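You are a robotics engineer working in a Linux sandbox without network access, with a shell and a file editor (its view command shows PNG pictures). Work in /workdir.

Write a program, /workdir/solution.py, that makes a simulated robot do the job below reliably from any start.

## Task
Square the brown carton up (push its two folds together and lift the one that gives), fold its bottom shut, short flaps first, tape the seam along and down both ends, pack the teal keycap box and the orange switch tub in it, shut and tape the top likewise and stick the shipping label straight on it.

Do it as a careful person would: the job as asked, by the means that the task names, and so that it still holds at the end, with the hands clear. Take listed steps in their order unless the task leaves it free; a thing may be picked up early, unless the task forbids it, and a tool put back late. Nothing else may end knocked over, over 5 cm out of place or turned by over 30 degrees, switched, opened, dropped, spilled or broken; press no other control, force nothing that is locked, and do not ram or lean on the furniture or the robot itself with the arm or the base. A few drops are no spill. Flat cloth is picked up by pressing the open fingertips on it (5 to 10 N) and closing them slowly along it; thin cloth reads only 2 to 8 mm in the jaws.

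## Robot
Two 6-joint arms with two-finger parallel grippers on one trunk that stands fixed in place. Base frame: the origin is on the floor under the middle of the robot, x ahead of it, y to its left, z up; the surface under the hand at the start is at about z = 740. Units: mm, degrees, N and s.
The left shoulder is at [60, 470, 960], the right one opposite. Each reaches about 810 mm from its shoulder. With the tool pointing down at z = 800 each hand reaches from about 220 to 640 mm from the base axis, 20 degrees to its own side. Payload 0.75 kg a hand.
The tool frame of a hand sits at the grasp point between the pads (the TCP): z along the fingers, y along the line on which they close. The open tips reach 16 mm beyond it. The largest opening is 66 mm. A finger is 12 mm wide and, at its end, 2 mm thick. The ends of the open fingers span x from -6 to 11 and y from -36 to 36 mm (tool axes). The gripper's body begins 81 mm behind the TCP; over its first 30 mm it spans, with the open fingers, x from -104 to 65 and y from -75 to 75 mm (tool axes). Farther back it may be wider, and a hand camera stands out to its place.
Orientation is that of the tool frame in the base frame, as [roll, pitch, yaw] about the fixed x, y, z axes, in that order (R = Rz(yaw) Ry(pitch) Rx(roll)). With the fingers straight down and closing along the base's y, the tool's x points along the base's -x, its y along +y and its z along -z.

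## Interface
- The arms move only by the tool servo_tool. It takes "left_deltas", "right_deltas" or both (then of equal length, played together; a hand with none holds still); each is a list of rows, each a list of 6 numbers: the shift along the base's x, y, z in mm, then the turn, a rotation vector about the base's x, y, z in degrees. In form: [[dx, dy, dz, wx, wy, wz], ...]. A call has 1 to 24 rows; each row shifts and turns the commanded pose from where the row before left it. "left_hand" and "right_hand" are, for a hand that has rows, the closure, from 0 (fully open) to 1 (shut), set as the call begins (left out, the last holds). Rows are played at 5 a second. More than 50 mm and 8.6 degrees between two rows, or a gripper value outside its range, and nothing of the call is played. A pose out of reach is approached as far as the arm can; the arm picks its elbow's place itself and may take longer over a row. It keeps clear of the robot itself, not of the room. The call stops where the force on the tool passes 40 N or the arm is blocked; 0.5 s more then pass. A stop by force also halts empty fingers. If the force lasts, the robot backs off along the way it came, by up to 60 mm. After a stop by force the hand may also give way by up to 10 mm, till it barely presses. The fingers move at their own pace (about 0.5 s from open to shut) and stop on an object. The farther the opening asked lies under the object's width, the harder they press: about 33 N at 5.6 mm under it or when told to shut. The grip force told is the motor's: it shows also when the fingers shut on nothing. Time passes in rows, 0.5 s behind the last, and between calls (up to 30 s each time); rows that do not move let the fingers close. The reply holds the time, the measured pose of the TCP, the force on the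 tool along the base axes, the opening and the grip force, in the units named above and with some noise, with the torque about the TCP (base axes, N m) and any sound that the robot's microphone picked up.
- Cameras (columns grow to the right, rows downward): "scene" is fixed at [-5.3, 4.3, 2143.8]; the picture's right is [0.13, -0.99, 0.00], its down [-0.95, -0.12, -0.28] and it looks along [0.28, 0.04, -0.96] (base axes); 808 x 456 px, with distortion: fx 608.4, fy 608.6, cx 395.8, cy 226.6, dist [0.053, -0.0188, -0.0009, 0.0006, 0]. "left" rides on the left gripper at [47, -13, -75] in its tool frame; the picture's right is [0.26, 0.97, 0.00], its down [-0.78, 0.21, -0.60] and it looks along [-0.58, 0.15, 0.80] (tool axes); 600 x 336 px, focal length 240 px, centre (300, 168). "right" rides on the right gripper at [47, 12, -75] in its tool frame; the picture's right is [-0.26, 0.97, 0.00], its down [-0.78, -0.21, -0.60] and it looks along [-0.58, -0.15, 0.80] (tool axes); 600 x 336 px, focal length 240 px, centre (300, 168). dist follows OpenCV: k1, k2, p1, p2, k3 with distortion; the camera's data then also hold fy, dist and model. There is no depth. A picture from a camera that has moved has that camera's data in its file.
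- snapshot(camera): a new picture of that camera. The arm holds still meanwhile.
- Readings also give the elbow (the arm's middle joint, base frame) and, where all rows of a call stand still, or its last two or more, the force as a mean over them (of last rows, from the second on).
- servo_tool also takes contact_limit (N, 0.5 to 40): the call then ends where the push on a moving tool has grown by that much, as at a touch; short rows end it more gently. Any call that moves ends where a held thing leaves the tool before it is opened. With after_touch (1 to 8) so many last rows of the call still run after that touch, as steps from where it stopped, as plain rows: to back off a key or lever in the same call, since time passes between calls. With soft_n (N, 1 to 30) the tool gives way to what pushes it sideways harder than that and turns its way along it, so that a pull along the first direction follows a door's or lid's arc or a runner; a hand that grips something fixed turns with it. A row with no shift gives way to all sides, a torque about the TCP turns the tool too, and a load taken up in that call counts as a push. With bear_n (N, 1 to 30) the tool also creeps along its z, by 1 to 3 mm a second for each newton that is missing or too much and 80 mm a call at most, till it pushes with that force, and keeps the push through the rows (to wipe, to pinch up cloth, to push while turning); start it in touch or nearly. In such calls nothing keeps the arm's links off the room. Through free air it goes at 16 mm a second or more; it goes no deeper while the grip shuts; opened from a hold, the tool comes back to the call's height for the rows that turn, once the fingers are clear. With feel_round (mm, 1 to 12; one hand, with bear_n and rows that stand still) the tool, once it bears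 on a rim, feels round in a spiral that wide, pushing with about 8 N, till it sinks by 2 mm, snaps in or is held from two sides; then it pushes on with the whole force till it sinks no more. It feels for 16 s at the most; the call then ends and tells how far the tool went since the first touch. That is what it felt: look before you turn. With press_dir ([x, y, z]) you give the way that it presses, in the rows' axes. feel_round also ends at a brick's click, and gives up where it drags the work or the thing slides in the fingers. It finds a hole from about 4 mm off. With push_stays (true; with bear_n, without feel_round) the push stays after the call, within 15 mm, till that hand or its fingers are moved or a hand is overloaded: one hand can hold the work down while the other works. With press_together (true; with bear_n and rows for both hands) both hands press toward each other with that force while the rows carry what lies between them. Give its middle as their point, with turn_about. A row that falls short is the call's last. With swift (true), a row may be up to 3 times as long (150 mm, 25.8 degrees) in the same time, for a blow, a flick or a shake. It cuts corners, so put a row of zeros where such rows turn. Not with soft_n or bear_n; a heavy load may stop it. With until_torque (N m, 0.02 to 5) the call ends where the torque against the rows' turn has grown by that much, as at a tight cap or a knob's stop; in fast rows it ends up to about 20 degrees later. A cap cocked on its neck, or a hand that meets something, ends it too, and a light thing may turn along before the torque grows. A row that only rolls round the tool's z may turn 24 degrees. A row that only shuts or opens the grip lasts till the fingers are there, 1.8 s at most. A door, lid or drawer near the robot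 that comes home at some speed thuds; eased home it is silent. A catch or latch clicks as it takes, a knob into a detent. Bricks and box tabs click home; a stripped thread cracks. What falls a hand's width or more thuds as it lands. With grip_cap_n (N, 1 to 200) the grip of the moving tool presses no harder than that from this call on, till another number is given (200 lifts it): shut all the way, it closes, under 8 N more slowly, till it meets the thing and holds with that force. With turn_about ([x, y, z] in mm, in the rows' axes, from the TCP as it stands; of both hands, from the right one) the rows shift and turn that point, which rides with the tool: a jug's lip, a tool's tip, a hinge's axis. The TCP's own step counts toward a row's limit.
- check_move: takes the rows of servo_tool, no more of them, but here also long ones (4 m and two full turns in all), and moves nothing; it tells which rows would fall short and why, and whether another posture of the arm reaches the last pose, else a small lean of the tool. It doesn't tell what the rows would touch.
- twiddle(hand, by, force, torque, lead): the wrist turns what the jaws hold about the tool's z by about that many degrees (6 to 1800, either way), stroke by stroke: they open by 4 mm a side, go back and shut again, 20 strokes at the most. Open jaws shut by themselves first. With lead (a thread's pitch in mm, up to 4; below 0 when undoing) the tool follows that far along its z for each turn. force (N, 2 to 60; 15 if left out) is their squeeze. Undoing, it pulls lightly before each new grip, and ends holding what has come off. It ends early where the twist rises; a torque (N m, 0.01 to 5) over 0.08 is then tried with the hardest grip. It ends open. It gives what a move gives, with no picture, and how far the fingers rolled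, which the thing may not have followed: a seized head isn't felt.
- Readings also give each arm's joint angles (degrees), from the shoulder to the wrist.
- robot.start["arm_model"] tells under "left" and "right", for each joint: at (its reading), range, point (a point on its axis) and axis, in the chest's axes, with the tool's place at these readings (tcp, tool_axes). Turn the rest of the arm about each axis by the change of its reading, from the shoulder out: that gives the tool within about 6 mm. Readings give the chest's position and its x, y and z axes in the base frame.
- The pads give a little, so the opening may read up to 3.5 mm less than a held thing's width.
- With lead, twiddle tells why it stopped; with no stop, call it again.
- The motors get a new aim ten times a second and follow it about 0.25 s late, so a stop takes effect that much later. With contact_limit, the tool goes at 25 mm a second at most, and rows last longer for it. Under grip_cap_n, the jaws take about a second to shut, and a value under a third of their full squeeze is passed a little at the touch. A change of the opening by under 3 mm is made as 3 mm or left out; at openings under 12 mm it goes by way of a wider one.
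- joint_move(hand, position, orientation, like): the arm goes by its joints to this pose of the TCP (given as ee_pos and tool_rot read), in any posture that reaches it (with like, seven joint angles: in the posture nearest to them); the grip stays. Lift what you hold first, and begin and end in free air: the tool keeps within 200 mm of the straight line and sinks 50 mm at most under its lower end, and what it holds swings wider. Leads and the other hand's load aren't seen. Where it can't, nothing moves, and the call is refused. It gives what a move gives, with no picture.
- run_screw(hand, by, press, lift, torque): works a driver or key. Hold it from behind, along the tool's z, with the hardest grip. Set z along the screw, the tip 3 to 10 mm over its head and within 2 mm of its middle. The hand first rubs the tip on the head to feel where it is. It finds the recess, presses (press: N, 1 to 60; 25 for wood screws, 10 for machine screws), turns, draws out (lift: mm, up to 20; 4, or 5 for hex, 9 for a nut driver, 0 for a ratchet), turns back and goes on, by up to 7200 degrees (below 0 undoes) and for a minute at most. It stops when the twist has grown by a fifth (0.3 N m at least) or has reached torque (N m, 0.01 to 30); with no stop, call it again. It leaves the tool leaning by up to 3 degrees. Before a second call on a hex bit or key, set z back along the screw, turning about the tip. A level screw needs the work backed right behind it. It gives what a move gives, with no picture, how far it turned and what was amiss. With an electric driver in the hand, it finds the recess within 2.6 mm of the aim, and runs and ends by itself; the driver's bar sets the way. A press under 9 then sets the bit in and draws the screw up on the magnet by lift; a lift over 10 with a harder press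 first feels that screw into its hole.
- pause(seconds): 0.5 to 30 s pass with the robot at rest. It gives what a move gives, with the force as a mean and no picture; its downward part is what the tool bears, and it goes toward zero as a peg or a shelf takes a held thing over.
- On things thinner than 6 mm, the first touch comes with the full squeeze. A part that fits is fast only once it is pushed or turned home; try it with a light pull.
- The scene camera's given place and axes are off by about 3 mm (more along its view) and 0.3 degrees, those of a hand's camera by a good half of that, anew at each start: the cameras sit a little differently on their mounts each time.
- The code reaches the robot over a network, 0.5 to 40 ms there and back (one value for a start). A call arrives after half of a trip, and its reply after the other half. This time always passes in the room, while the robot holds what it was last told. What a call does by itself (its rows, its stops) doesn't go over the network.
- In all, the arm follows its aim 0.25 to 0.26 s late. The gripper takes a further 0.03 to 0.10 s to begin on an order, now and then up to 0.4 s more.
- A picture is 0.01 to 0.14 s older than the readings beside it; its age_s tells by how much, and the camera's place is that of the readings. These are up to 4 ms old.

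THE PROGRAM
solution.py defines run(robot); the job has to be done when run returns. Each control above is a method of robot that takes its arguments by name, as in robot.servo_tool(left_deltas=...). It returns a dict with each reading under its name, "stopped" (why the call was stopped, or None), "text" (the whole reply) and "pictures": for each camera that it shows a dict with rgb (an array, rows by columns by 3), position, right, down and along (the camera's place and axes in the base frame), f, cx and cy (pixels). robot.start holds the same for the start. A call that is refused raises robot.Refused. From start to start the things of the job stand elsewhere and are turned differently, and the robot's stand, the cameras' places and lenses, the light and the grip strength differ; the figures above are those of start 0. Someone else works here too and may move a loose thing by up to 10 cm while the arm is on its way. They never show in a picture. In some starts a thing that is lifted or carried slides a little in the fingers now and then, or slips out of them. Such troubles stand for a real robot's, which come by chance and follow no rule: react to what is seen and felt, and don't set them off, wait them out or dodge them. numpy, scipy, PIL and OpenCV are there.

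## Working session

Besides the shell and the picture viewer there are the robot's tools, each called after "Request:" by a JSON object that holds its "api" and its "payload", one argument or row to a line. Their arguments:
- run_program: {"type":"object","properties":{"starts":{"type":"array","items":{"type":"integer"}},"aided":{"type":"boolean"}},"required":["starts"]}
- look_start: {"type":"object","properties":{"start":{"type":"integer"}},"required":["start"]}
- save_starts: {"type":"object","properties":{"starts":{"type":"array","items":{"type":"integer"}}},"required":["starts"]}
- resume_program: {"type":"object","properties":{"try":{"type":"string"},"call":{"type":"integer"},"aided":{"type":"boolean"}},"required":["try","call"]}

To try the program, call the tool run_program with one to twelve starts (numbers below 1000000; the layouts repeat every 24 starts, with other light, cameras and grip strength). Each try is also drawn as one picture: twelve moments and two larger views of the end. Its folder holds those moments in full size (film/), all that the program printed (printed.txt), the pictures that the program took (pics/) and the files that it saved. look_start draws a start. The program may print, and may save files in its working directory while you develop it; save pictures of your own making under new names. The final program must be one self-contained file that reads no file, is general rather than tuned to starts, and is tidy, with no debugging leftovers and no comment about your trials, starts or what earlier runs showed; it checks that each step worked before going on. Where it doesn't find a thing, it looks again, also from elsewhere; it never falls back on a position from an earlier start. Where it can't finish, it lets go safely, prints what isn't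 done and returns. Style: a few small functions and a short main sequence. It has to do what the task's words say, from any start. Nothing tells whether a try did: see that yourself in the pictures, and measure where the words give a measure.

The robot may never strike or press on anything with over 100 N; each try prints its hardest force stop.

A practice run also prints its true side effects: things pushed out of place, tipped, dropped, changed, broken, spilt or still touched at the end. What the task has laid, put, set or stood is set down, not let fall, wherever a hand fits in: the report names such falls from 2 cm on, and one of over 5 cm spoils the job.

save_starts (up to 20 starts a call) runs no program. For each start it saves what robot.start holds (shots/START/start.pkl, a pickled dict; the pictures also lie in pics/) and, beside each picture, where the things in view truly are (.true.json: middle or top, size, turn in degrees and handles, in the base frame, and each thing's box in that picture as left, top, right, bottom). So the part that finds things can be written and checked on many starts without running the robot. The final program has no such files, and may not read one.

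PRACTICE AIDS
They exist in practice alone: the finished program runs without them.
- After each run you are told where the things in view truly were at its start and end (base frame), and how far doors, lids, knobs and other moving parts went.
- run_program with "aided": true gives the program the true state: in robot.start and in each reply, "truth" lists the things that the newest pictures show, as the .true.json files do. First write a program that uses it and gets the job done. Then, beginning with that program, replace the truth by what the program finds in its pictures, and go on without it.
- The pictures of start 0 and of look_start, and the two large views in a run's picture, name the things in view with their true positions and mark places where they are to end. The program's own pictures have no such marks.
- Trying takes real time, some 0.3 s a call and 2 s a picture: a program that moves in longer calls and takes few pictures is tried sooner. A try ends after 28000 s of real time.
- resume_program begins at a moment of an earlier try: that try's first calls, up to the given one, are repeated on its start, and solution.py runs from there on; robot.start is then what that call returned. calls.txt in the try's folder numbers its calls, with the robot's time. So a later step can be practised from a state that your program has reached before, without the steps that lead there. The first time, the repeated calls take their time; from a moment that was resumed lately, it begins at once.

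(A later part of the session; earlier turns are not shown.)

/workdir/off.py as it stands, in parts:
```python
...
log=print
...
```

```bash
cd /workdir && cat > sh.py <<'EOF'
# sh.py RUN indices [cols scale] : montage of pictures of a run (RUN like 67_2); env M=1 draws the carton as then known
import sys,os,glob,pickle
from off import *
from mont import *
EOF
cat off.py mont.py; cat > lg.sh <<'EOF'
#!/bin/bash
# lg.sh RUN [start] : brief logs of a run;  V=1 verbose
for d in /workdir/runs/0$1_start${2:-*} /workdir/runs/$1_start${2:-*}; do [ -d $d ] || continue; echo "--- ${d##*/}"
if [ -n "$V" ]; then cat $d/log.txt; else grep -v '^ ' $d/log.txt; fi | sed -e 's/\. / /g; s/\.\]/]/g; s/  */ /g; s/\[ /[/g; s/ \]/]/g; s/ w6[56]\.[0-9]//g; s/ w0\.[0-9]//g' | cut -c1-${W:-200}; done
EOF
```

```text
# offline helpers on the new sources
import pickle,glob,sys,time,types
for f in sorted(glob.glob('/workdir/s2/[a-x]_*.py')): exec(compile(open(f).read(),f,'exec'))
from mont import mont
np.set_printoptions(suppress=True, linewidth=200, precision=1)
log=print
def note(*a): pass
keep=plan_note=route_note=find_note=carton_note=note
def fake_rig():
    r=types.SimpleNamespace(start=pickle.load(open('/workdir/shots/0/start.pkl','rb'))); return Rig(r)
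def views_of(path,rig,sel=None):
    out=[]; P=pickle.load(open(path if path.endswith('pkl') else path+'/dump.pkl','rb'))['pics']
    for p in (P if sel is None else [P[i] for i in sel]):
        v=View.__new__(View); v.pose,v.focal,v.centre,v.dist,v.name=p['pose'],p['focal'],p['centre'],p['dist'],p['cam']
        v.rgb=p['rgb'] if p['rgb'].ndim==3 else cv2.imdecode(p['rgb'],1)
        v.arm={'left':rig.left,'right':rig.right}.get(v.name); v.truth=p['truth']; v.cache={}; v.call=p['call']; v.extra=p
        for a in rig.arms: a.q=p['q'][a.name] if 'q' in p else joints(a.side,p['tools'][a.name]); a.opening=p['opening'][a.name]
        if '066' in path and len(out)<19:
            for a,(o,m) in zip(rig.arms,pickle.load(open(path+'/cal.pkl','rb'))[0]): a.q=a.q+o
        v.free=v.free_of_arms(rig); out.append(v)
    return out
def draw(v,dashes=None,col=(0,255,0),im=None,mask=True):
    if im is None:
        im=(255*(v.rgb[...,::-1]/255.)**.75).astype(np.uint8).copy()
        if mask: im[(v.free-cv2.erode(v.free,np.ones((3,3))))>0]=(0,0,255)
    if dashes is not None:
        for a in v.project(dashes.mean(1)):
            if np.abs(a).max()<2000: cv2.circle(im,tuple(np.rint(a).astype(int)),1,col,-1)
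    return im
def true_place(T,name):
    if name==FLAT: t=T['brown carton inside']; return level(*t['top'][:2],t['yaw'])@pose((75,40,0))
    t=T[{KEYCAPS:'teal keycap box',TUB:'orange switch tub',GUN:'blue tape gun',LABEL:'shipping label'}[name]]
    return level(*t['centre'][:2],t['yaw']+90*(name==LABEL))
import sys,cv2,numpy as np
def mont(ims,cols,scale=1.0,labels=None):
    ims=[cv2.resize(i,None,fx=scale,fy=scale,interpolation=cv2.INTER_AREA if scale<1 else cv2.INTER_CUBIC) for i in ims]
    h=max(i.shape[0] for i in ims); w=max(i.shape[1] for i in ims)
    rows=(len(ims)+cols-1)//cols
    o=np.zeros((rows*h,cols*w,3),np.uint8)
    for k,i in enumerate(ims):
        r,c=divmod(k,cols); o[r*h:r*h+i.shape[0],c*w:c*w+i.shape[1]]=i
        if labels: cv2.putText(o,str(labels[k]),(c*w+4,r*h+16),0,0.55,(0,255,255),1,cv2.LINE_AA)
    return o
if __name__=='__main__':
    out=sys.argv[1]; cols=int(sys.argv[2]); sc=float(sys.argv[3]); fs=sys.argv[4:]
    cv2.imwrite(out,mont([cv2.imread(f) for f in fs],cols,sc,['/'.join(f.split('/')[-3:])[-28:] for f in fs]))
```

Request:
{"api": "run_program", "payload": {
  "starts": [2,8,17,1],
  "aided": true
}}

```text
start 2: the program ran to its end; ended at 271 s after 169 calls; force stops 0; side effects: none; picture: runs/067_start2/film.png
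truly, at the start (base frame, mm): teal keycap box middle [480.0, 35.0, 756.0], turned -98.0 degrees; brown carton inside top [590.0, 319.0, 818.0], turned -174.0 degrees; orange switch tub middle [355.0, 76.0, 771.0], turned 87.0 degrees; shipping label middle [604.0, -105.0, 815.0], turned -90.0 degrees; brown carton back bottom flap middle [436.0, 347.0, 751.0], turned to 0.0 degrees (shut 90.0, open 0.0); blue tape gun middle [480.0, 489.0, 769.0], turned 10.0 degrees; brown carton back top flap middle [454.0, 180.0, 751.0], turned to 0.0 degrees (shut 90.0, open 0.0); brown carton back wall middle [445.0, 264.0, 751.0], turned to 178.0 degrees (shut 90.0, open 0.0); label feeder middle [637.0, -105.0, 777.0], turned -90.0 degrees; brown carton front bottom flap middle [585.0, 363.0, 742.0], turned to 0.0 degrees (shut 90.0, open 0.0); brown carton left bottom flap middle [615.0, 363.0, 748.0], turned to 0.0 degrees (shut 90.0, open 0.0); brown carton left wall middle [624.0, 283.0, 748.0], turned to 2.0 degrees (shut 90.0, open 0.0); brown carton front top flap middle [603.0, 197.0, 742.0], turned to 0.0 degrees (shut 90.0, open 0.0); brown carton left top flap middle [633.0, 204.0, 748.0], turned to 0.0 degrees (shut 90.0, open 0.0)
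truly, at the end (base frame, mm): brown carton middle [408.0, 150.0, 742.0], turned -107.0 degrees; teal keycap box middle [419.0, -334.0, 756.0], turned -1.0 degrees; brown carton inside top [370.0, 162.0, 818.0], turned -107.0 degrees; orange switch tub middle [578.0, -335.0, 771.0], turned 43.0 degrees; shipping label middle [604.0, -105.0, 815.0], turned -90.0 degrees; brown carton left wall middle [417.0, 179.0, 748.0], turned to 2.0 degrees (shut 90.0, open 0.0); brown carton left top flap middle [493.0, 156.0, 748.0], turned to 0.0 degrees (shut 90.0, open 0.0); brown carton left bottom flap middle [341.0, 203.0, 748.0], turned to 0.1 degrees (shut 90.0, open 0.0); brown carton front top flap middle [488.0, 126.0, 742.0], turned to 0.1 degrees (shut 90.0, open 0.0); brown carton front bottom flap middle [328.0, 175.0, 742.0], turned to 0.1 degrees (shut 90.0, open 0.0); brown carton back wall middle [364.0, 7.0, 751.0], turned to 178.0 degrees (shut 90.0, open 0.0); brown carton back top flap middle [444.0, -17.0, 751.0], turned to 0.0 degrees (shut 90.0, open 0.0); brown carton back bottom flap middle [284.0, 32.0, 751.0], turned to 0.0 degrees (shut 90.0, open 0.0); brown carton right wall middle [355.0, -22.0, 744.0], turned to 2.0 degrees (shut 90.0, open 0.0); brown carton right top flap middle [432.0, -45.0, 744.0], turned to -0.0 degrees (shut 90.0, open 0.0); brown carton right bottom flap middle [279.0, 2.0, 744.0], turned to 0.0 degrees (shut 90.0, open 0.0)
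truly, parts that move: brown carton back bottom flap turns from 90 (shut) to 0 (open) degrees: 0 at the start, 0 to 0 on the way, 0 at the end; brown carton back top flap turns from 90 (shut) to 0 (open) degrees: 0 at the start, 0 to 0 on the way, 0 at the end; brown carton back wall turns from 90 (shut) to 0 (open) degrees: 178 at the start, 178 to 178 on the way, 178 at the end; brown carton front bottom flap turns from 90 (shut) to 0 (open) degrees: 0 at the start, 0 to 0.2 on the way, 0.1 at the end; brown carton left bottom flap turns from 90 (shut) to 0 (open) degrees: 0 at the start, 0 to 0.3 on the way, 0.1 at the end; brown carton left wall turns from 90 (shut) to 0 (open) degrees: 2 at the start, 2 to 2 on the way, 2 at the end; brown carton front top flap turns from 90 (shut) to 0 (open) degrees: 0 at the start, 0 to 0.1 on the way, 0.1 at the end; brown carton left top flap turns from 90 (shut) to 0 (open) degrees: 0 at the start, 0 to 0 on the way, 0 at the end

start 8: the program ran to its end; ended at 202 s after 134 calls; force stops 1, the hardest at 40 N; side effects: parcel left top is still touched; picture: runs/067_start8/film.png
truly, at the start (base frame, mm): brown carton middle [399.0, 152.0, 742.0], turned 14.0 degrees; teal keycap box middle [301.0, -158.0, 756.0], turned 91.0 degrees; brown carton inside top [409.0, 113.0, 818.0], turned 14.0 degrees; orange switch tub middle [465.0, -48.0, 771.0], turned -63.0 degrees; shipping label middle [580.0, -97.0, 815.0], turned -91.0 degrees; brown carton left top flap middle [351.0, 222.0, 748.0], turned to 0.0 degrees (shut 90.0, open 0.0); brown carton left wall middle [370.0, 145.0, 748.0], turned to 2.0 degrees (shut 90.0, open 0.0); brown carton front top flap middle [380.0, 233.0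, 742.0], turned to 0.0 degrees (shut 90.0, open 0.0); brown carton left bottom flap middle [389.0, 67.0, 748.0], turned to 0.0 degrees (shut 90.0, open 0.0); brown carton front bottom flap middle [419.0, 70.0, 742.0], turned to 0.0 degrees (shut 90.0, open 0.0); brown carton back top flap middle [525.0, 269.0, 751.0], turned to 0.0 degrees (shut 90.0, open 0.0); brown carton back wall middle [545.0, 187.0, 751.0], turned to 178.0 degrees (shut 90.0, open 0.0); brown carton back bottom flap middle [565.0, 106.0, 751.0], turned to 0.0 degrees (shut 90.0, open 0.0); brown carton right bottom flap middle [593.0, 117.0, 744.0], turned to -0.0 degrees (shut 90.0, open 0.0); label feeder middle [613.0, -97.0, 777.0], turned -91.0 degrees; sticker roll middle [366.0, -450.0, 752.0], turned 90.0 degrees
truly, at the end (base frame, mm): brown carton middle [484.0, 147.0, 742.0], turned -15.0 degrees; teal keycap box middle [356.0, -347.0, 756.0], turned 1.0 degrees; brown carton inside top [473.0, 109.0, 819.0], turned -15.0 degrees; orange switch tub middle [525.0, -346.0, 771.0], turned -80.0 degrees; shipping label middle [580.0, -97.0, 815.0], turned -91.0 degrees; brown carton left top flap middle [476.0, 232.0, 748.0], turned to 0.3 degrees (shut 90.0, open 0.0); brown carton left wall middle [455.0, 155.0, 748.0], turned to 2.0 degrees (shut 90.0, open 0.0); brown carton front top flap middle [506.0, 228.0, 742.0], turned to 0.1 degrees (shut 90.0, open 0.0); brown carton left bottom flap middle [433.0, 78.0, 748.0], turned to 0.0 degrees (shut 90.0, open 0.0); brown carton front bottom flap middle [462.0, 66.0, 742.0], turned to 0.1 degrees (shut 90.0, open 0.0); brown carton back top flap middle [650.0, 188.0, 751.0], turned to 0.0 degrees (shut 90.0, open 0.0); brown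 carton back wall middle [628.0, 107.0, 751.0], turned to 178.0 degrees (shut 90.0, open 0.0); sticker roll middle [366.0, -450.0, 752.0], turned 90.0 degrees; brown carton back bottom flap middle [606.0, 27.0, 751.0], turned to 0.0 degrees (shut 90.0, open 0.0); brown carton right bottom flap middle [636.0, 22.0, 744.0], turned to -0.0 degrees (shut 90.0, open 0.0); blue tape gun middle [541.0, 525.0, 769.0], turned 27.0 degrees
truly, parts that move: brown carton left top flap turns from 90 (shut) to 0 (open) degrees: 0 at the start, 0 to 0.3 on the way, 0.3 at the end; brown carton left wall turns from 90 (shut) to 0 (open) degrees: 2 at the start, 2 to 2 on the way, 2 at the end; brown carton front top flap turns from 90 (shut) to 0 (open) degrees: 0 at the start, 0 to 0.2 on the way, 0.1 at the end; brown carton left bottom flap turns from 90 (shut) to 0 (open) degrees: 0 at the start, 0 to 0 on the way, 0 at the end; brown carton front bottom flap turns from 90 (shut) to 0 (open) degrees: 0 at the start, 0 to 0.1 on the way, 0.1 at the end; brown carton back top flap turns from 90 (shut) to 0 (open) degrees: 0 at the start, 0 to 0 on the way, 0 at the end; brown carton back wall turns from 90 (shut) to 0 (open) degrees: 178 at the start, 178 to 178 on the way, 178 at the end; brown carton back bottom flap turns from 90 (shut) to 0 (open) degrees: 0 at the start, 0 to 0 on the way, 0 at the end

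start 17: the program ran to its end; ended at 304 s after 210 calls; force stops 0; side effects: none; picture: runs/067_start17/film.png
truly, at the start (base frame, mm): teal keycap box middle [444.0, -55.0, 756.0], turned 119.0 degrees; brown carton inside top [487.0, 404.0, 818.0], turned -116.0 degrees; orange switch tub middle [290.0, 111.0, 771.0], turned 81.0 degrees; shipping label middle [597.0, 91.0, 815.0], turned -55.0 degrees; brown carton back bottom flap middle [381.0, 289.0, 751.0], turned to 0.0 degrees (shut 90.0, open 0.0); brown carton right bottom flap middle [371.0, 260.0, 744.0], turned to -0.0 degrees (shut 90.0, open 0.0); brown carton front bottom flap middle [447.0, 423.0, 742.0], turned to 0.0 degrees (shut 90.0, open 0.0); brown carton back wall middle [456.0, 252.0, 751.0], turned to 178.0 degrees (shut 90.0, open 0.0); brown carton left bottom flap middle [464.0, 449.0, 748.0], turned to 0.0 degrees (shut 90.0, open 0.0); brown carton left wall middle [536.0, 413.0, 748.0], turned to 2.0 degrees (shut 90.0, open 0.0); brown carton back top flap middle [531.0, 215.0, 751.0], turned to 0.0 degrees (shut 90.0, open 0.0); brown carton right top flap middle [514.0, 189.0, 744.0], turned to -0.0 degrees (shut 90.0, open 0.0); brown carton front top flap middle [597.0, 349.0, 742.0], turned to 0.0 degrees (shut 90.0, open 0.0); brown carton left top flap middle [607.0, 378.0, 748.0], turned to 0.0 degrees (shut 90.0, open 0.0); label feeder middle [624.0, 110.0, 777.0], turned -55.0 degrees; blue tape gun middle [526.0, 642.0, 769.0], turned 1.0 degrees
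truly, at the end (base frame, mm): brown carton middle [376.0, 157.0, 742.0], turned -105.0 degrees; teal keycap box middle [410.0, -280.0, 756.0], turned -29.0 degrees; brown carton inside top [338.0, 167.0, 818.0], turned -105.0 degrees; orange switch tub middle [591.0, -301.0, 771.0], turned 27.0 degrees; shipping label middle [597.0, 91.0, 815.0], turned -55.0 degrees; brown carton left wall middle [384.0, 186.0, 748.0], turned to 2.0 degrees (shut 90.0, open 0.0); brown carton left top flap middle [461.0, 165.0, 748.0], turned to 0.0 degrees (shut 90.0, open 0.0); brown carton left bottom flap middle [306.0, 206.0, 748.0], turned to 0.0 degrees (shut 90.0, open 0.0); brown carton front top flap middle [457.0, 135.0, 742.0], turned to 0.1 degrees (shut 90.0, open 0.0); brown carton front bottom flap middle [295.0, 178.0, 742.0], turned to 0.1 degrees (shut 90.0, open 0.0); brown carton back wall middle [337.0, 12.0, 751.0], turned to 178.0 degrees (shut 90.0, open 0.0); brown carton back top flap middle [418.0, -10.0, 751.0], turned to 0.0 degrees (shut 90.0, open 0.0); brown carton back bottom flap middle [256.0, 33.0, 751.0], turned to 0.0 degrees (shut 90.0, open 0.0); label feeder middle [624.0, 110.0, 777.0], turned -55.0 degrees; brown carton right wall middle [330.0, -17.0, 744.0], turned to 2.0 degrees (shut 90.0, open 0.0); brown carton right top flap middle [407.0, -38.0, 744.0], turned to -0.0 degrees (shut 90.0, open 0.0)
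truly, parts that move: brown carton back bottom flap turns from 90 (shut) to 0 (open) degrees: 0 at the start, 0 to 0 on the way, 0 at the end; brown carton right bottom flap turns from 90 (shut) to 0 (open) degrees: -0 at the start, -0 to -0 on the way, -0 at the end; brown carton front bottom flap turns from 90 (shut) to 0 (open) degrees: 0 at the start, 0 to 0.1 on the way, 0.1 at the end; brown carton back wall turns from 90 (shut) to 0 (open) degrees: 178 at the start, 178 to 178 on the way, 178 at the end; brown carton left bottom flap turns from 90 (shut) to 0 (open) degrees: 0 at the start, 0 to 0 on the way, 0 at the end; brown carton left wall turns from 90 (shut) to 0 (open) degrees: 2 at the start, 2 to 2 on the way, 2 at the end; brown carton back top flap turns from 90 (shut) to 0 (open) degrees: 0 at the start, 0 to 0 on the way, 0 at the end; brown carton right top flap turns from 90 (shut) to 0 (open) degrees: -0 at the start, -0 to -0 on the way, -0 at the end
set_aside: the keycap box is not in the fingers; trying again

start 1: the program ran to its end; ended at 305 s after 205 calls; force stops 0; side effects: none; picture: runs/067_start1/film.png
truly, at the start (base frame, mm): teal keycap box middle [372.0, -166.0, 756.0], turned 71.0 degrees; brown carton inside top [343.0, 175.0, 818.0], turned -52.0 degrees; orange switch tub middle [308.0, -17.0, 771.0], turned 157.0 degrees; shipping label middle [561.0, -129.0, 815.0], turned -72.0 degrees; brown carton back bottom flap middle [400.0, 30.0, 751.0], turned to 0.0 degrees (shut 90.0, open 0.0); brown carton left bottom flap middle [293.0, 174.0, 748.0], turned to 0.0 degrees (shut 90.0, open 0.0); brown carton front bottom flap middle [308.0, 148.0, 742.0], turned to 0.0 degrees (shut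 90.0, open 0.0); brown carton left wall middle [356.0, 223.0, 748.0], turned to 2.0 degrees (shut 90.0, open 0.0); brown carton back wall middle [466.0, 82.0, 751.0], turned to 178.0 degrees (shut 90.0, open 0.0); brown carton left top flap middle [419.0, 273.0, 748.0], turned to 0.0 degrees (shut 90.0, open 0.0); label feeder middle [592.0, -118.0, 777.0], turned -72.0 degrees; brown carton front top flap middle [440.0, 251.0, 742.0], turned to 0.0 degrees (shut 90.0, open 0.0); brown carton back top flap middle [533.0, 133.0, 751.0], turned to -0.1 degrees (shut 90.0, open 0.0)
truly, at the end (base frame, mm): teal keycap box middle [323.0, -358.0, 756.0], turned 0.0 degrees; brown carton inside top [372.0, 156.0, 818.0], turned -73.0 degrees; orange switch tub middle [480.0, -338.0, 771.0], turned 119.0 degrees; shipping label middle [561.0, -129.0, 815.0], turned -72.0 degrees; brown carton left wall middle [401.0, 196.0, 748.0], turned to 2.0 degrees (shut 90.0, open 0.0); brown carton left top flap middle [478.0, 220.0, 748.0], turned to 0.0 degrees (shut 90.0, open 0.0); brown carton front top flap middle [490.0, 192.0, 742.0], turned to 0.1 degrees (shut 90.0, open 0.0); brown carton left bottom flap middle [325.0, 172.0, 748.0], turned to 0.0 degrees (shut 90.0, open 0.0); brown carton front bottom flap middle [330.0, 143.0, 742.0], turned to 0.1 degrees (shut 90.0, open 0.0); brown carton back wall middle [455.0, 24.0, 751.0], turned to 178.0 degrees (shut 90.0, open 0.0); brown carton back top flap middle [535.0, 49.0, 751.0], turned to -0.0 degrees (shut 90.0, open 0.0); brown carton back bottom flap middle [375.0, -1.0, 751.0], turned to 0.0 degrees (shut 90.0, open 0.0); sticker roll middle [316.0, -500.0, 752.0], turned 90.0 degrees; blue tape gun middle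 [416.0, 515.0, 769.0], turned 5.0 degrees; carton leaflet middle [716.0, 291.0, 873.0], turned -90.0 degrees; teal t-shirt middle [500.0, -755.0, 742.0], its own corners (two of the hem, then the upper outer ends) [[231.0, -586.0, 742.0], [250.0, -950.0, 743.0], [641.0, -1022.0, 743.0], [612.0, -474.0, 743.0]], the middle of its top edge [724.0, -743.0, 742.0], 100% lying open
truly, parts that move: brown carton back bottom flap turns from 90 (shut) to 0 (open) degrees: 0 at the start, 0 to 0 on the way, 0 at the end; brown carton left bottom flap turns from 90 (shut) to 0 (open) degrees: 0 at the start, 0 to 0 on the way, 0 at the end; brown carton front bottom flap turns from 90 (shut) to 0 (open) degrees: 0 at the start, 0 to 0.1 on the way, 0.1 at the end; brown carton left wall turns from 90 (shut) to 0 (open) degrees: 2 at the start, 2 to 2 on the way, 2 at the end; brown carton back wall turns from 90 (shut) to 0 (open) degrees: 178 at the start, 178 to 178 on the way, 178 at the end; brown carton left top flap turns from 90 (shut) to 0 (open) degrees: 0 at the start, 0 to 0 on the way, 0 at the end; brown carton front top flap turns from 90 (shut) to 0 (open) degrees: 0 at the start, 0 to 0.1 on the way, 0.1 at the end; brown carton back top flap turns from 90 (shut) to 0 (open) degrees: -0.1 at the start, -0.1 to -0 on the way, -0 at the end
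set_aside: the switch tub is not in the fingers; trying again
```

```bash
cd /workdir && chmod +x lg.sh; ./lg.sh 67
```

```text
--- 067_start1
furniture 194.0 640.0 614.0
find flat carton m0.89 q0.23 [416 139] -53 err [-2.1 -4.3] -1.1
find keycap box m0.71 q0.36 [368 -168] -109 err [-3.7 2] -0.8
find switch tub m0.72 q0.46 [305 -18] -14 err [2 2.7] 0.0
find tape gun m0.61 q0.38 [414 513] 4 err [-1.7 -1.7] -0.1
find label m0.82 q0.56 [557 -131] 18 err [-4.6 -1.2] 0.1 gauge [-3.3 -1 -0.1] res [2 1.2 0.5 0.6 0.4]
== STAGE survey call 69 t 116 cpu 27
find keycap box m0.76 q0.25 [368 -168] -109 err [-0.2 -0.3] -0.4
find switch tub m0.77 q0.35 [304 -19] 0 err [0.3 0.8] 0.0
TROUBLE set_aside the switch tub is not in the fingers #94 [('carry', 1099), ('check_grip', 1078)]
find switch tub m0.01 q0.09 [243 -114] -2 err [15.7 20.1] 0.0
find switch tub m0.79 q0.50 [268 -105] -14 err [-1.1 0.6] 0.0
find switch tub m0.77 q0.37 [266 -105] -17 err [0.5 0.8] 0.0
== STAGE clear_table call 147 t 213 cpu 32
site squaring_site:1190 [374 85] -100 margins [16, 5, 12, 11] cost 1
find flat carton m0.92 q0.30 [420 138] -50 err [1.6 2] 1.4
slide clearance 7.748587370586918
find flat carton m0.93 q0.29 [427 96] -75 err [0.7 -1.2] -0.3
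slide clearance 15.21031340076243
find flat carton m0.93 q0.29 [427 96] -72 err [-0.4 -1] -0.1
slide clearance 17.784899309089525
find flat carton m0.93 q0.29 [430 95] -71 err [0.1 -0.9] -0.3
slide clearance 14.566736046420584
find flat carton m0.93 q0.30 [433 96] -68 err [-0.7 -1] 0.2
slide clearance 19.947885463811986
find flat carton m0.94 q0.29 [426 93] -73 err [0.3 -2.4] -0.3
slide clearance 16.62165041790614
TROUBLE run the flat carton does not slide to a free place #202 [('square_up', 1298), ('slide_flat', 1226)]
--- 067_start17
furniture 250.0 788.0 730.0
find flat carton m0.86 q0.24 [493 318] -115 err [-1.6 3.4] 0.2
find keycap box m0.71 q0.30 [446 -54] -60 err [-0.3 -2.4] 0.2
find switch tub m0.76 q0.44 [293 110] -6 err [-0.4 -3.8] 0.0
find tape gun m0.69 q0.33 [528 641] 2 err [2.1 -0.2] 1.1
find label m0.90 q0.49 [599 92] 35 err [2.7 -0.2] 0.1 gauge [3.1 -0.4 0.1] res [1.1 1.2 1.2 0.5 1.2]
== STAGE survey call 69 t 113 cpu 25
find keycap box m0.61 q0.30 [445 -52] -61 err [2.9 0.5] -0.3
TROUBLE set_aside the keycap box is not in the fingers #79 [('carry', 1099), ('check_grip', 1078)]
find keycap box m0.13 q0.13 [436 -119] -121 err [37.5 21.3] -58.2
find keycap box m0.84 q0.31 [471 -142] -63 err [0.5 0.3] -0.3
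find keycap box m0.53 q0.25 [471 -140] -63 err [2.2 -0.4] -0.6
find switch tub m0.45 q0.25 [292 111] -15 err [0.9 0.5] 0.0
== STAGE clear_table call 152 t 218 cpu 30
site squaring_site:1190 [370 85] -100 margins [16, 7, 12, 11] cost 1
find flat carton m0.90 q0.23 [494 319] -115 err [-0.8 1.5] 0.5
slide clearance 16.471895957786707
find flat carton m0.92 q0.29 [367 109] -107 err [-2 -1.6] -0.2
slide clearance 25.655075029237764
find flat carton m0.93 q0.31 [358 86] -105 err [-1.4 -1.2] -0.5
slide clearance 21.186540934841673
find flat carton m0.93 q0.30 [358 85] -105 err [-0.3 -0.8] -0.5
slide clearance 21.42462032790911
find flat carton m0.94 q0.30 [358 86] -105 err [-2.3 -1.3] -0.3
slide clearance 21.815532170790448
find flat carton m0.94 q0.31 [359 86] -105 err [-2 -1.7] -0.4
slide clearance 22.189421602902144
TROUBLE run the flat carton does not slide to a free place #207 [('square_up', 1298), ('slide_flat', 1226)]
--- 067_start2
furniture 294.0 632.0 786.0
find flat carton m0.83 q0.25 [517 263] -173 err [3.1 7.9] 0.5
find keycap box m0.70 q0.34 [479 28] -99 err [6.2 0.4] -1.5
find switch tub m0.74 q0.44 [355 70] 0 err [-5.7 -0.7] 0.0
find tape gun m0.66 q0.38 [484 483] 9 err [3 -6.3] -0.6
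find label m0.87 q0.54 [601 -112] 0 err [-2.5 -7.3] -0.8 gauge [-1.2 -2.2 -0.5] res [3.7 0.5 1 1.2 0.5]
== STAGE survey call 69 t 115 cpu 26
find keycap box m0.59 q0.23 [480 31] -98 err [-2.9 1.5] -0.2
find switch tub m0.55 q0.26 [356 73] -13 err [2.7 -1.6] 0.0
== STAGE clear_table call 107 t 166 cpu 28
site squaring_site:1190 [399 70] -100 margins [16, 9, 11, 11] cost 1
find flat carton m0.91 q0.28 [519 266] -175 err [1.4 -2.3] -0.6
slide clearance 35.0
find flat carton m0.76 q0.27 [318 134] -161 err [2 2.2] 1.1
slide clearance -45.395557273137456
find flat carton m0.64 q0.19 [337 167] -171 err [-41 0.1] 1.3
slide clearance -15.879550790364789
find flat carton m0.87 q0.30 [345 56] -119 err [0.6 2] 1.0
slide clearance 2.2570358491875595
find flat carton m0.91 q0.30 [369 68] -114 err [0.6 3.1] 1.2
slide clearance 13.749297528922398
find flat carton m0.92 q0.33 [386 75] -108 err [-1 -1] -1.1
slide clearance 23.03848695295028
TROUBLE run the flat carton does not slide to a free place #166 [('square_up', 1298), ('slide_flat', 1226)]
--- 067_start8
furniture 250.0 700.0 742.0
find flat carton m0.88 q0.26 [476 178] 14 err [6.1 7.5] 0.4
find keycap box m0.76 q0.26 [308 -153] -87 err [4.3 -7.9] 1.7
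find switch tub m0.73 q0.44 [469 -40] -27 err [-4.3 7.7] 0.0
find tape gun m0.71 q0.34 [535 534] 28 err [-0.5 10.9] 1.7
find label m0.86 q0.56 [586 -87] 0 err [6.3 10] 1.5 gauge [5 -0.8 1.1] res [2.5 0.4 1.1 0.6 0.2]
== STAGE survey call 69 t 115 cpu 27
find keycap box m0.74 q0.30 [307 -151] -88 err [1.3 1.6] -0.4
find switch tub m0.87 q0.34 [470 -40] -34 err [0.3 -1.1] 0.0
== STAGE clear_table call 113 t 167 cpu 29
site squaring_site:1190 [370 85] -100 margins [16, 7, 12, 11] cost 1
find flat carton m0.89 q0.28 [474 178] 14 err [0.9 0.2] -0.1
slide clearance 21.723107552688965
find flat carton m0.60 q0.20 [486 167] -17 err [-69.6 -0.8] -0.2
slide clearance 11.312037518368314
TROUBLE run a move was stopped: stopped in row 4 (left hand): the force on the tool passed its limit at 40 N (the readings are from after the stop); the commanded pose is now the measured one #131 [('
```

```bash
cd /workdir && V=1 W=170 ./lg.sh 67 8 | tail -32; V=1 W=170 ./lg.sh 67 1 | grep -A22 "err \[1.6 2\]"; grep -n "def slide\|def drag\|def shove" -A16 ex/lib*.py | cut -c1-240 | head -50
```

```text
== STAGE clear_table call 113 t 167 cpu 29
site squaring_site:1190 [370 85] -100 margins [16, 7, 12, 11] cost 1
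 plan slide_flat:1214 l 20
 #114 slide_flat:1214 l[377 236 1029] e[-1 1 -2] F[-4 3 -2] bw=178
 #115 slide_flat:1214 bw=178
 #116 PIC 27 scene
 #117 PIC 28 left
find flat carton m0.89 q0.28 [474 178] 14 err [0.9 0.2] -0.1
slide clearance 21.723107552688965
 plan slide_flat:1219 l 19
 #118 slide_flat:1220 l[334 142 819] e[0 1 -1] F[1 0 2] bw=178
 #119 slide_flat:1221 l[335 141 777] e[0 0 -2] F[0 0 2] bw=178
 #120 slide_flat:1222 l[323 268 762] e[-72 42 0] F[-2 -5 11] bw=178
 #121 slide_flat:1222 l[395 234 762] e[0 8 0] F[-8 9 14] bw=178
 #122 slide_flat:1223 l[394 227 769] e[-1 1 -2] F[0 0 -4] bw=178
 #123 slide_flat:1224 l[394 226 830] e[0 0 -1] F[0 0 -4] bw=178
 plan slide_flat:1214 l 19
 #124 slide_flat:1214 l[270 142 1029] e[-2 0 -3] F[0 0 -3] 
 #125 slide_flat:1214 
 #126 PIC 29 scene
 #127 PIC 30 left
find flat carton m0.60 q0.20 [486 167] -17 err [-69.6 -0.8] -0.2
slide clearance 11.312037518368314
 plan slide_flat:1219 l 19
 #128 slide_flat:1220 l[348 215 819] e[0 2 -1] F[0 0 1] bw=178
 #129 slide_flat:1221 l[348 215 777] e[0 2 -1] F[1 -1 1] bw=178
 #130 slide_flat:1222 l[357 257 758] e[-41 31 -5] F[-6 4 1] bw=178
 #131 slide_flat:1222 l[370 233 758] e[-28 7 -5] F[-4 1 6] STOP stopped in row 4 (left hand): the force on the tool passed its limit at 40 N (the readings are from after 
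TROUBLE run a move was stopped: stopped in row 4 (left hand): the force on the tool passed its limit at 40 N (the readings are from after the stop); the commanded pose is
 #132 PIC 31 scene
 #133 PIC 32 left
 #134 PIC 33 right
find flat carton m0.92 q0.30 [420 138] -50 err [1.6 2] 1.4
slide clearance 7.748587370586918
 plan slide_flat:1219 l 19
 #152 slide_flat:1220 l[332 253 820] e[1 1 0] F[1 0 1] bw=178
 #153 slide_flat:1221 l[331 254 778] e[1 2 0] F[0 0 1] bw=178
 #154 slide_flat:1222 l[406 264 763] e[5 37 1] F[-4 7 11] bw=178
 #155 slide_flat:1222 l[405 234 764] e[3 7 1] F[-3 7 10] bw=178
 #156 slide_flat:1223 l[401 226 769] e[0 -1 -2] F[0 0 -3] bw=178
 #157 slide_flat:1224 l[401 226 829] e[-1 -1 -2] F[0 0 -4] bw=178
 plan slide_flat:1214 l 19
 #158 slide_flat:1214 l[275 140 1029] e[-1 -1 -2] F[1 0 -3] bw=178
 #159 slide_flat:1214 bw=178
 #160 PIC 41 scene
 #161 PIC 42 left
find flat carton m0.93 q0.29 [427 96] -75 err [0.7 -1.2] -0.3
slide clearance 15.21031340076243
 plan slide_flat:1219 l 19
 #162 slide_flat:1220 l[394 241 820] e[-1 1 -1] F[1 0 2] bw=178
 #163 slide_flat:1221 l[395 241 778] e[0 1 0] F[0 -1 2] bw=178
 #164 slide_flat:1222 l[401 230 764] e[-3 1 1] F[-7 6 12] bw=178
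 #165 slide_flat:1223 l[404 228 770] e[0 -1 0] F[1 0 -3] bw=178
 #166 slide_flat:1224 l[404 228 830] e[0 0 0] F[1 0 -4] bw=178
 plan slide_flat:1214 l 19
ex/lib.py:18:def drag(rig,robot,goal,yaw):
ex/lib.py-19-    L,R=rig.arms
ex/lib.py-20-    c,u,v=cframe(robot); F=pose(c,rot_z(heading(u))); G=pose(goal,rot_z(yaw))
ex/lib.py-21-    H=tipat([75,0,12],aim(-UP,[-1,0,0]))
ex/lib.py-22-    rig.move({L:shifted(F@H,60*UP)},by_joints=True); rig.move({L:shifted(F@H,8*UP)}); rig.settle(L)
ex/lib.py-23-    rig.move({L:shifted(F@H,-6*UP)},step=6)
ex/lib.py-24-    rig.move({L:shifted(G@H,-6*UP)},step=15,turn=4); rig.move({L:shifted(G@H,80*UP)})
ex/lib.py-25-def need(robot,name,lo,hi=999):
ex/lib.py-26-    if not lo<=robot.known['brown carton '+name]['now']<=hi: raise Failed(name)
```

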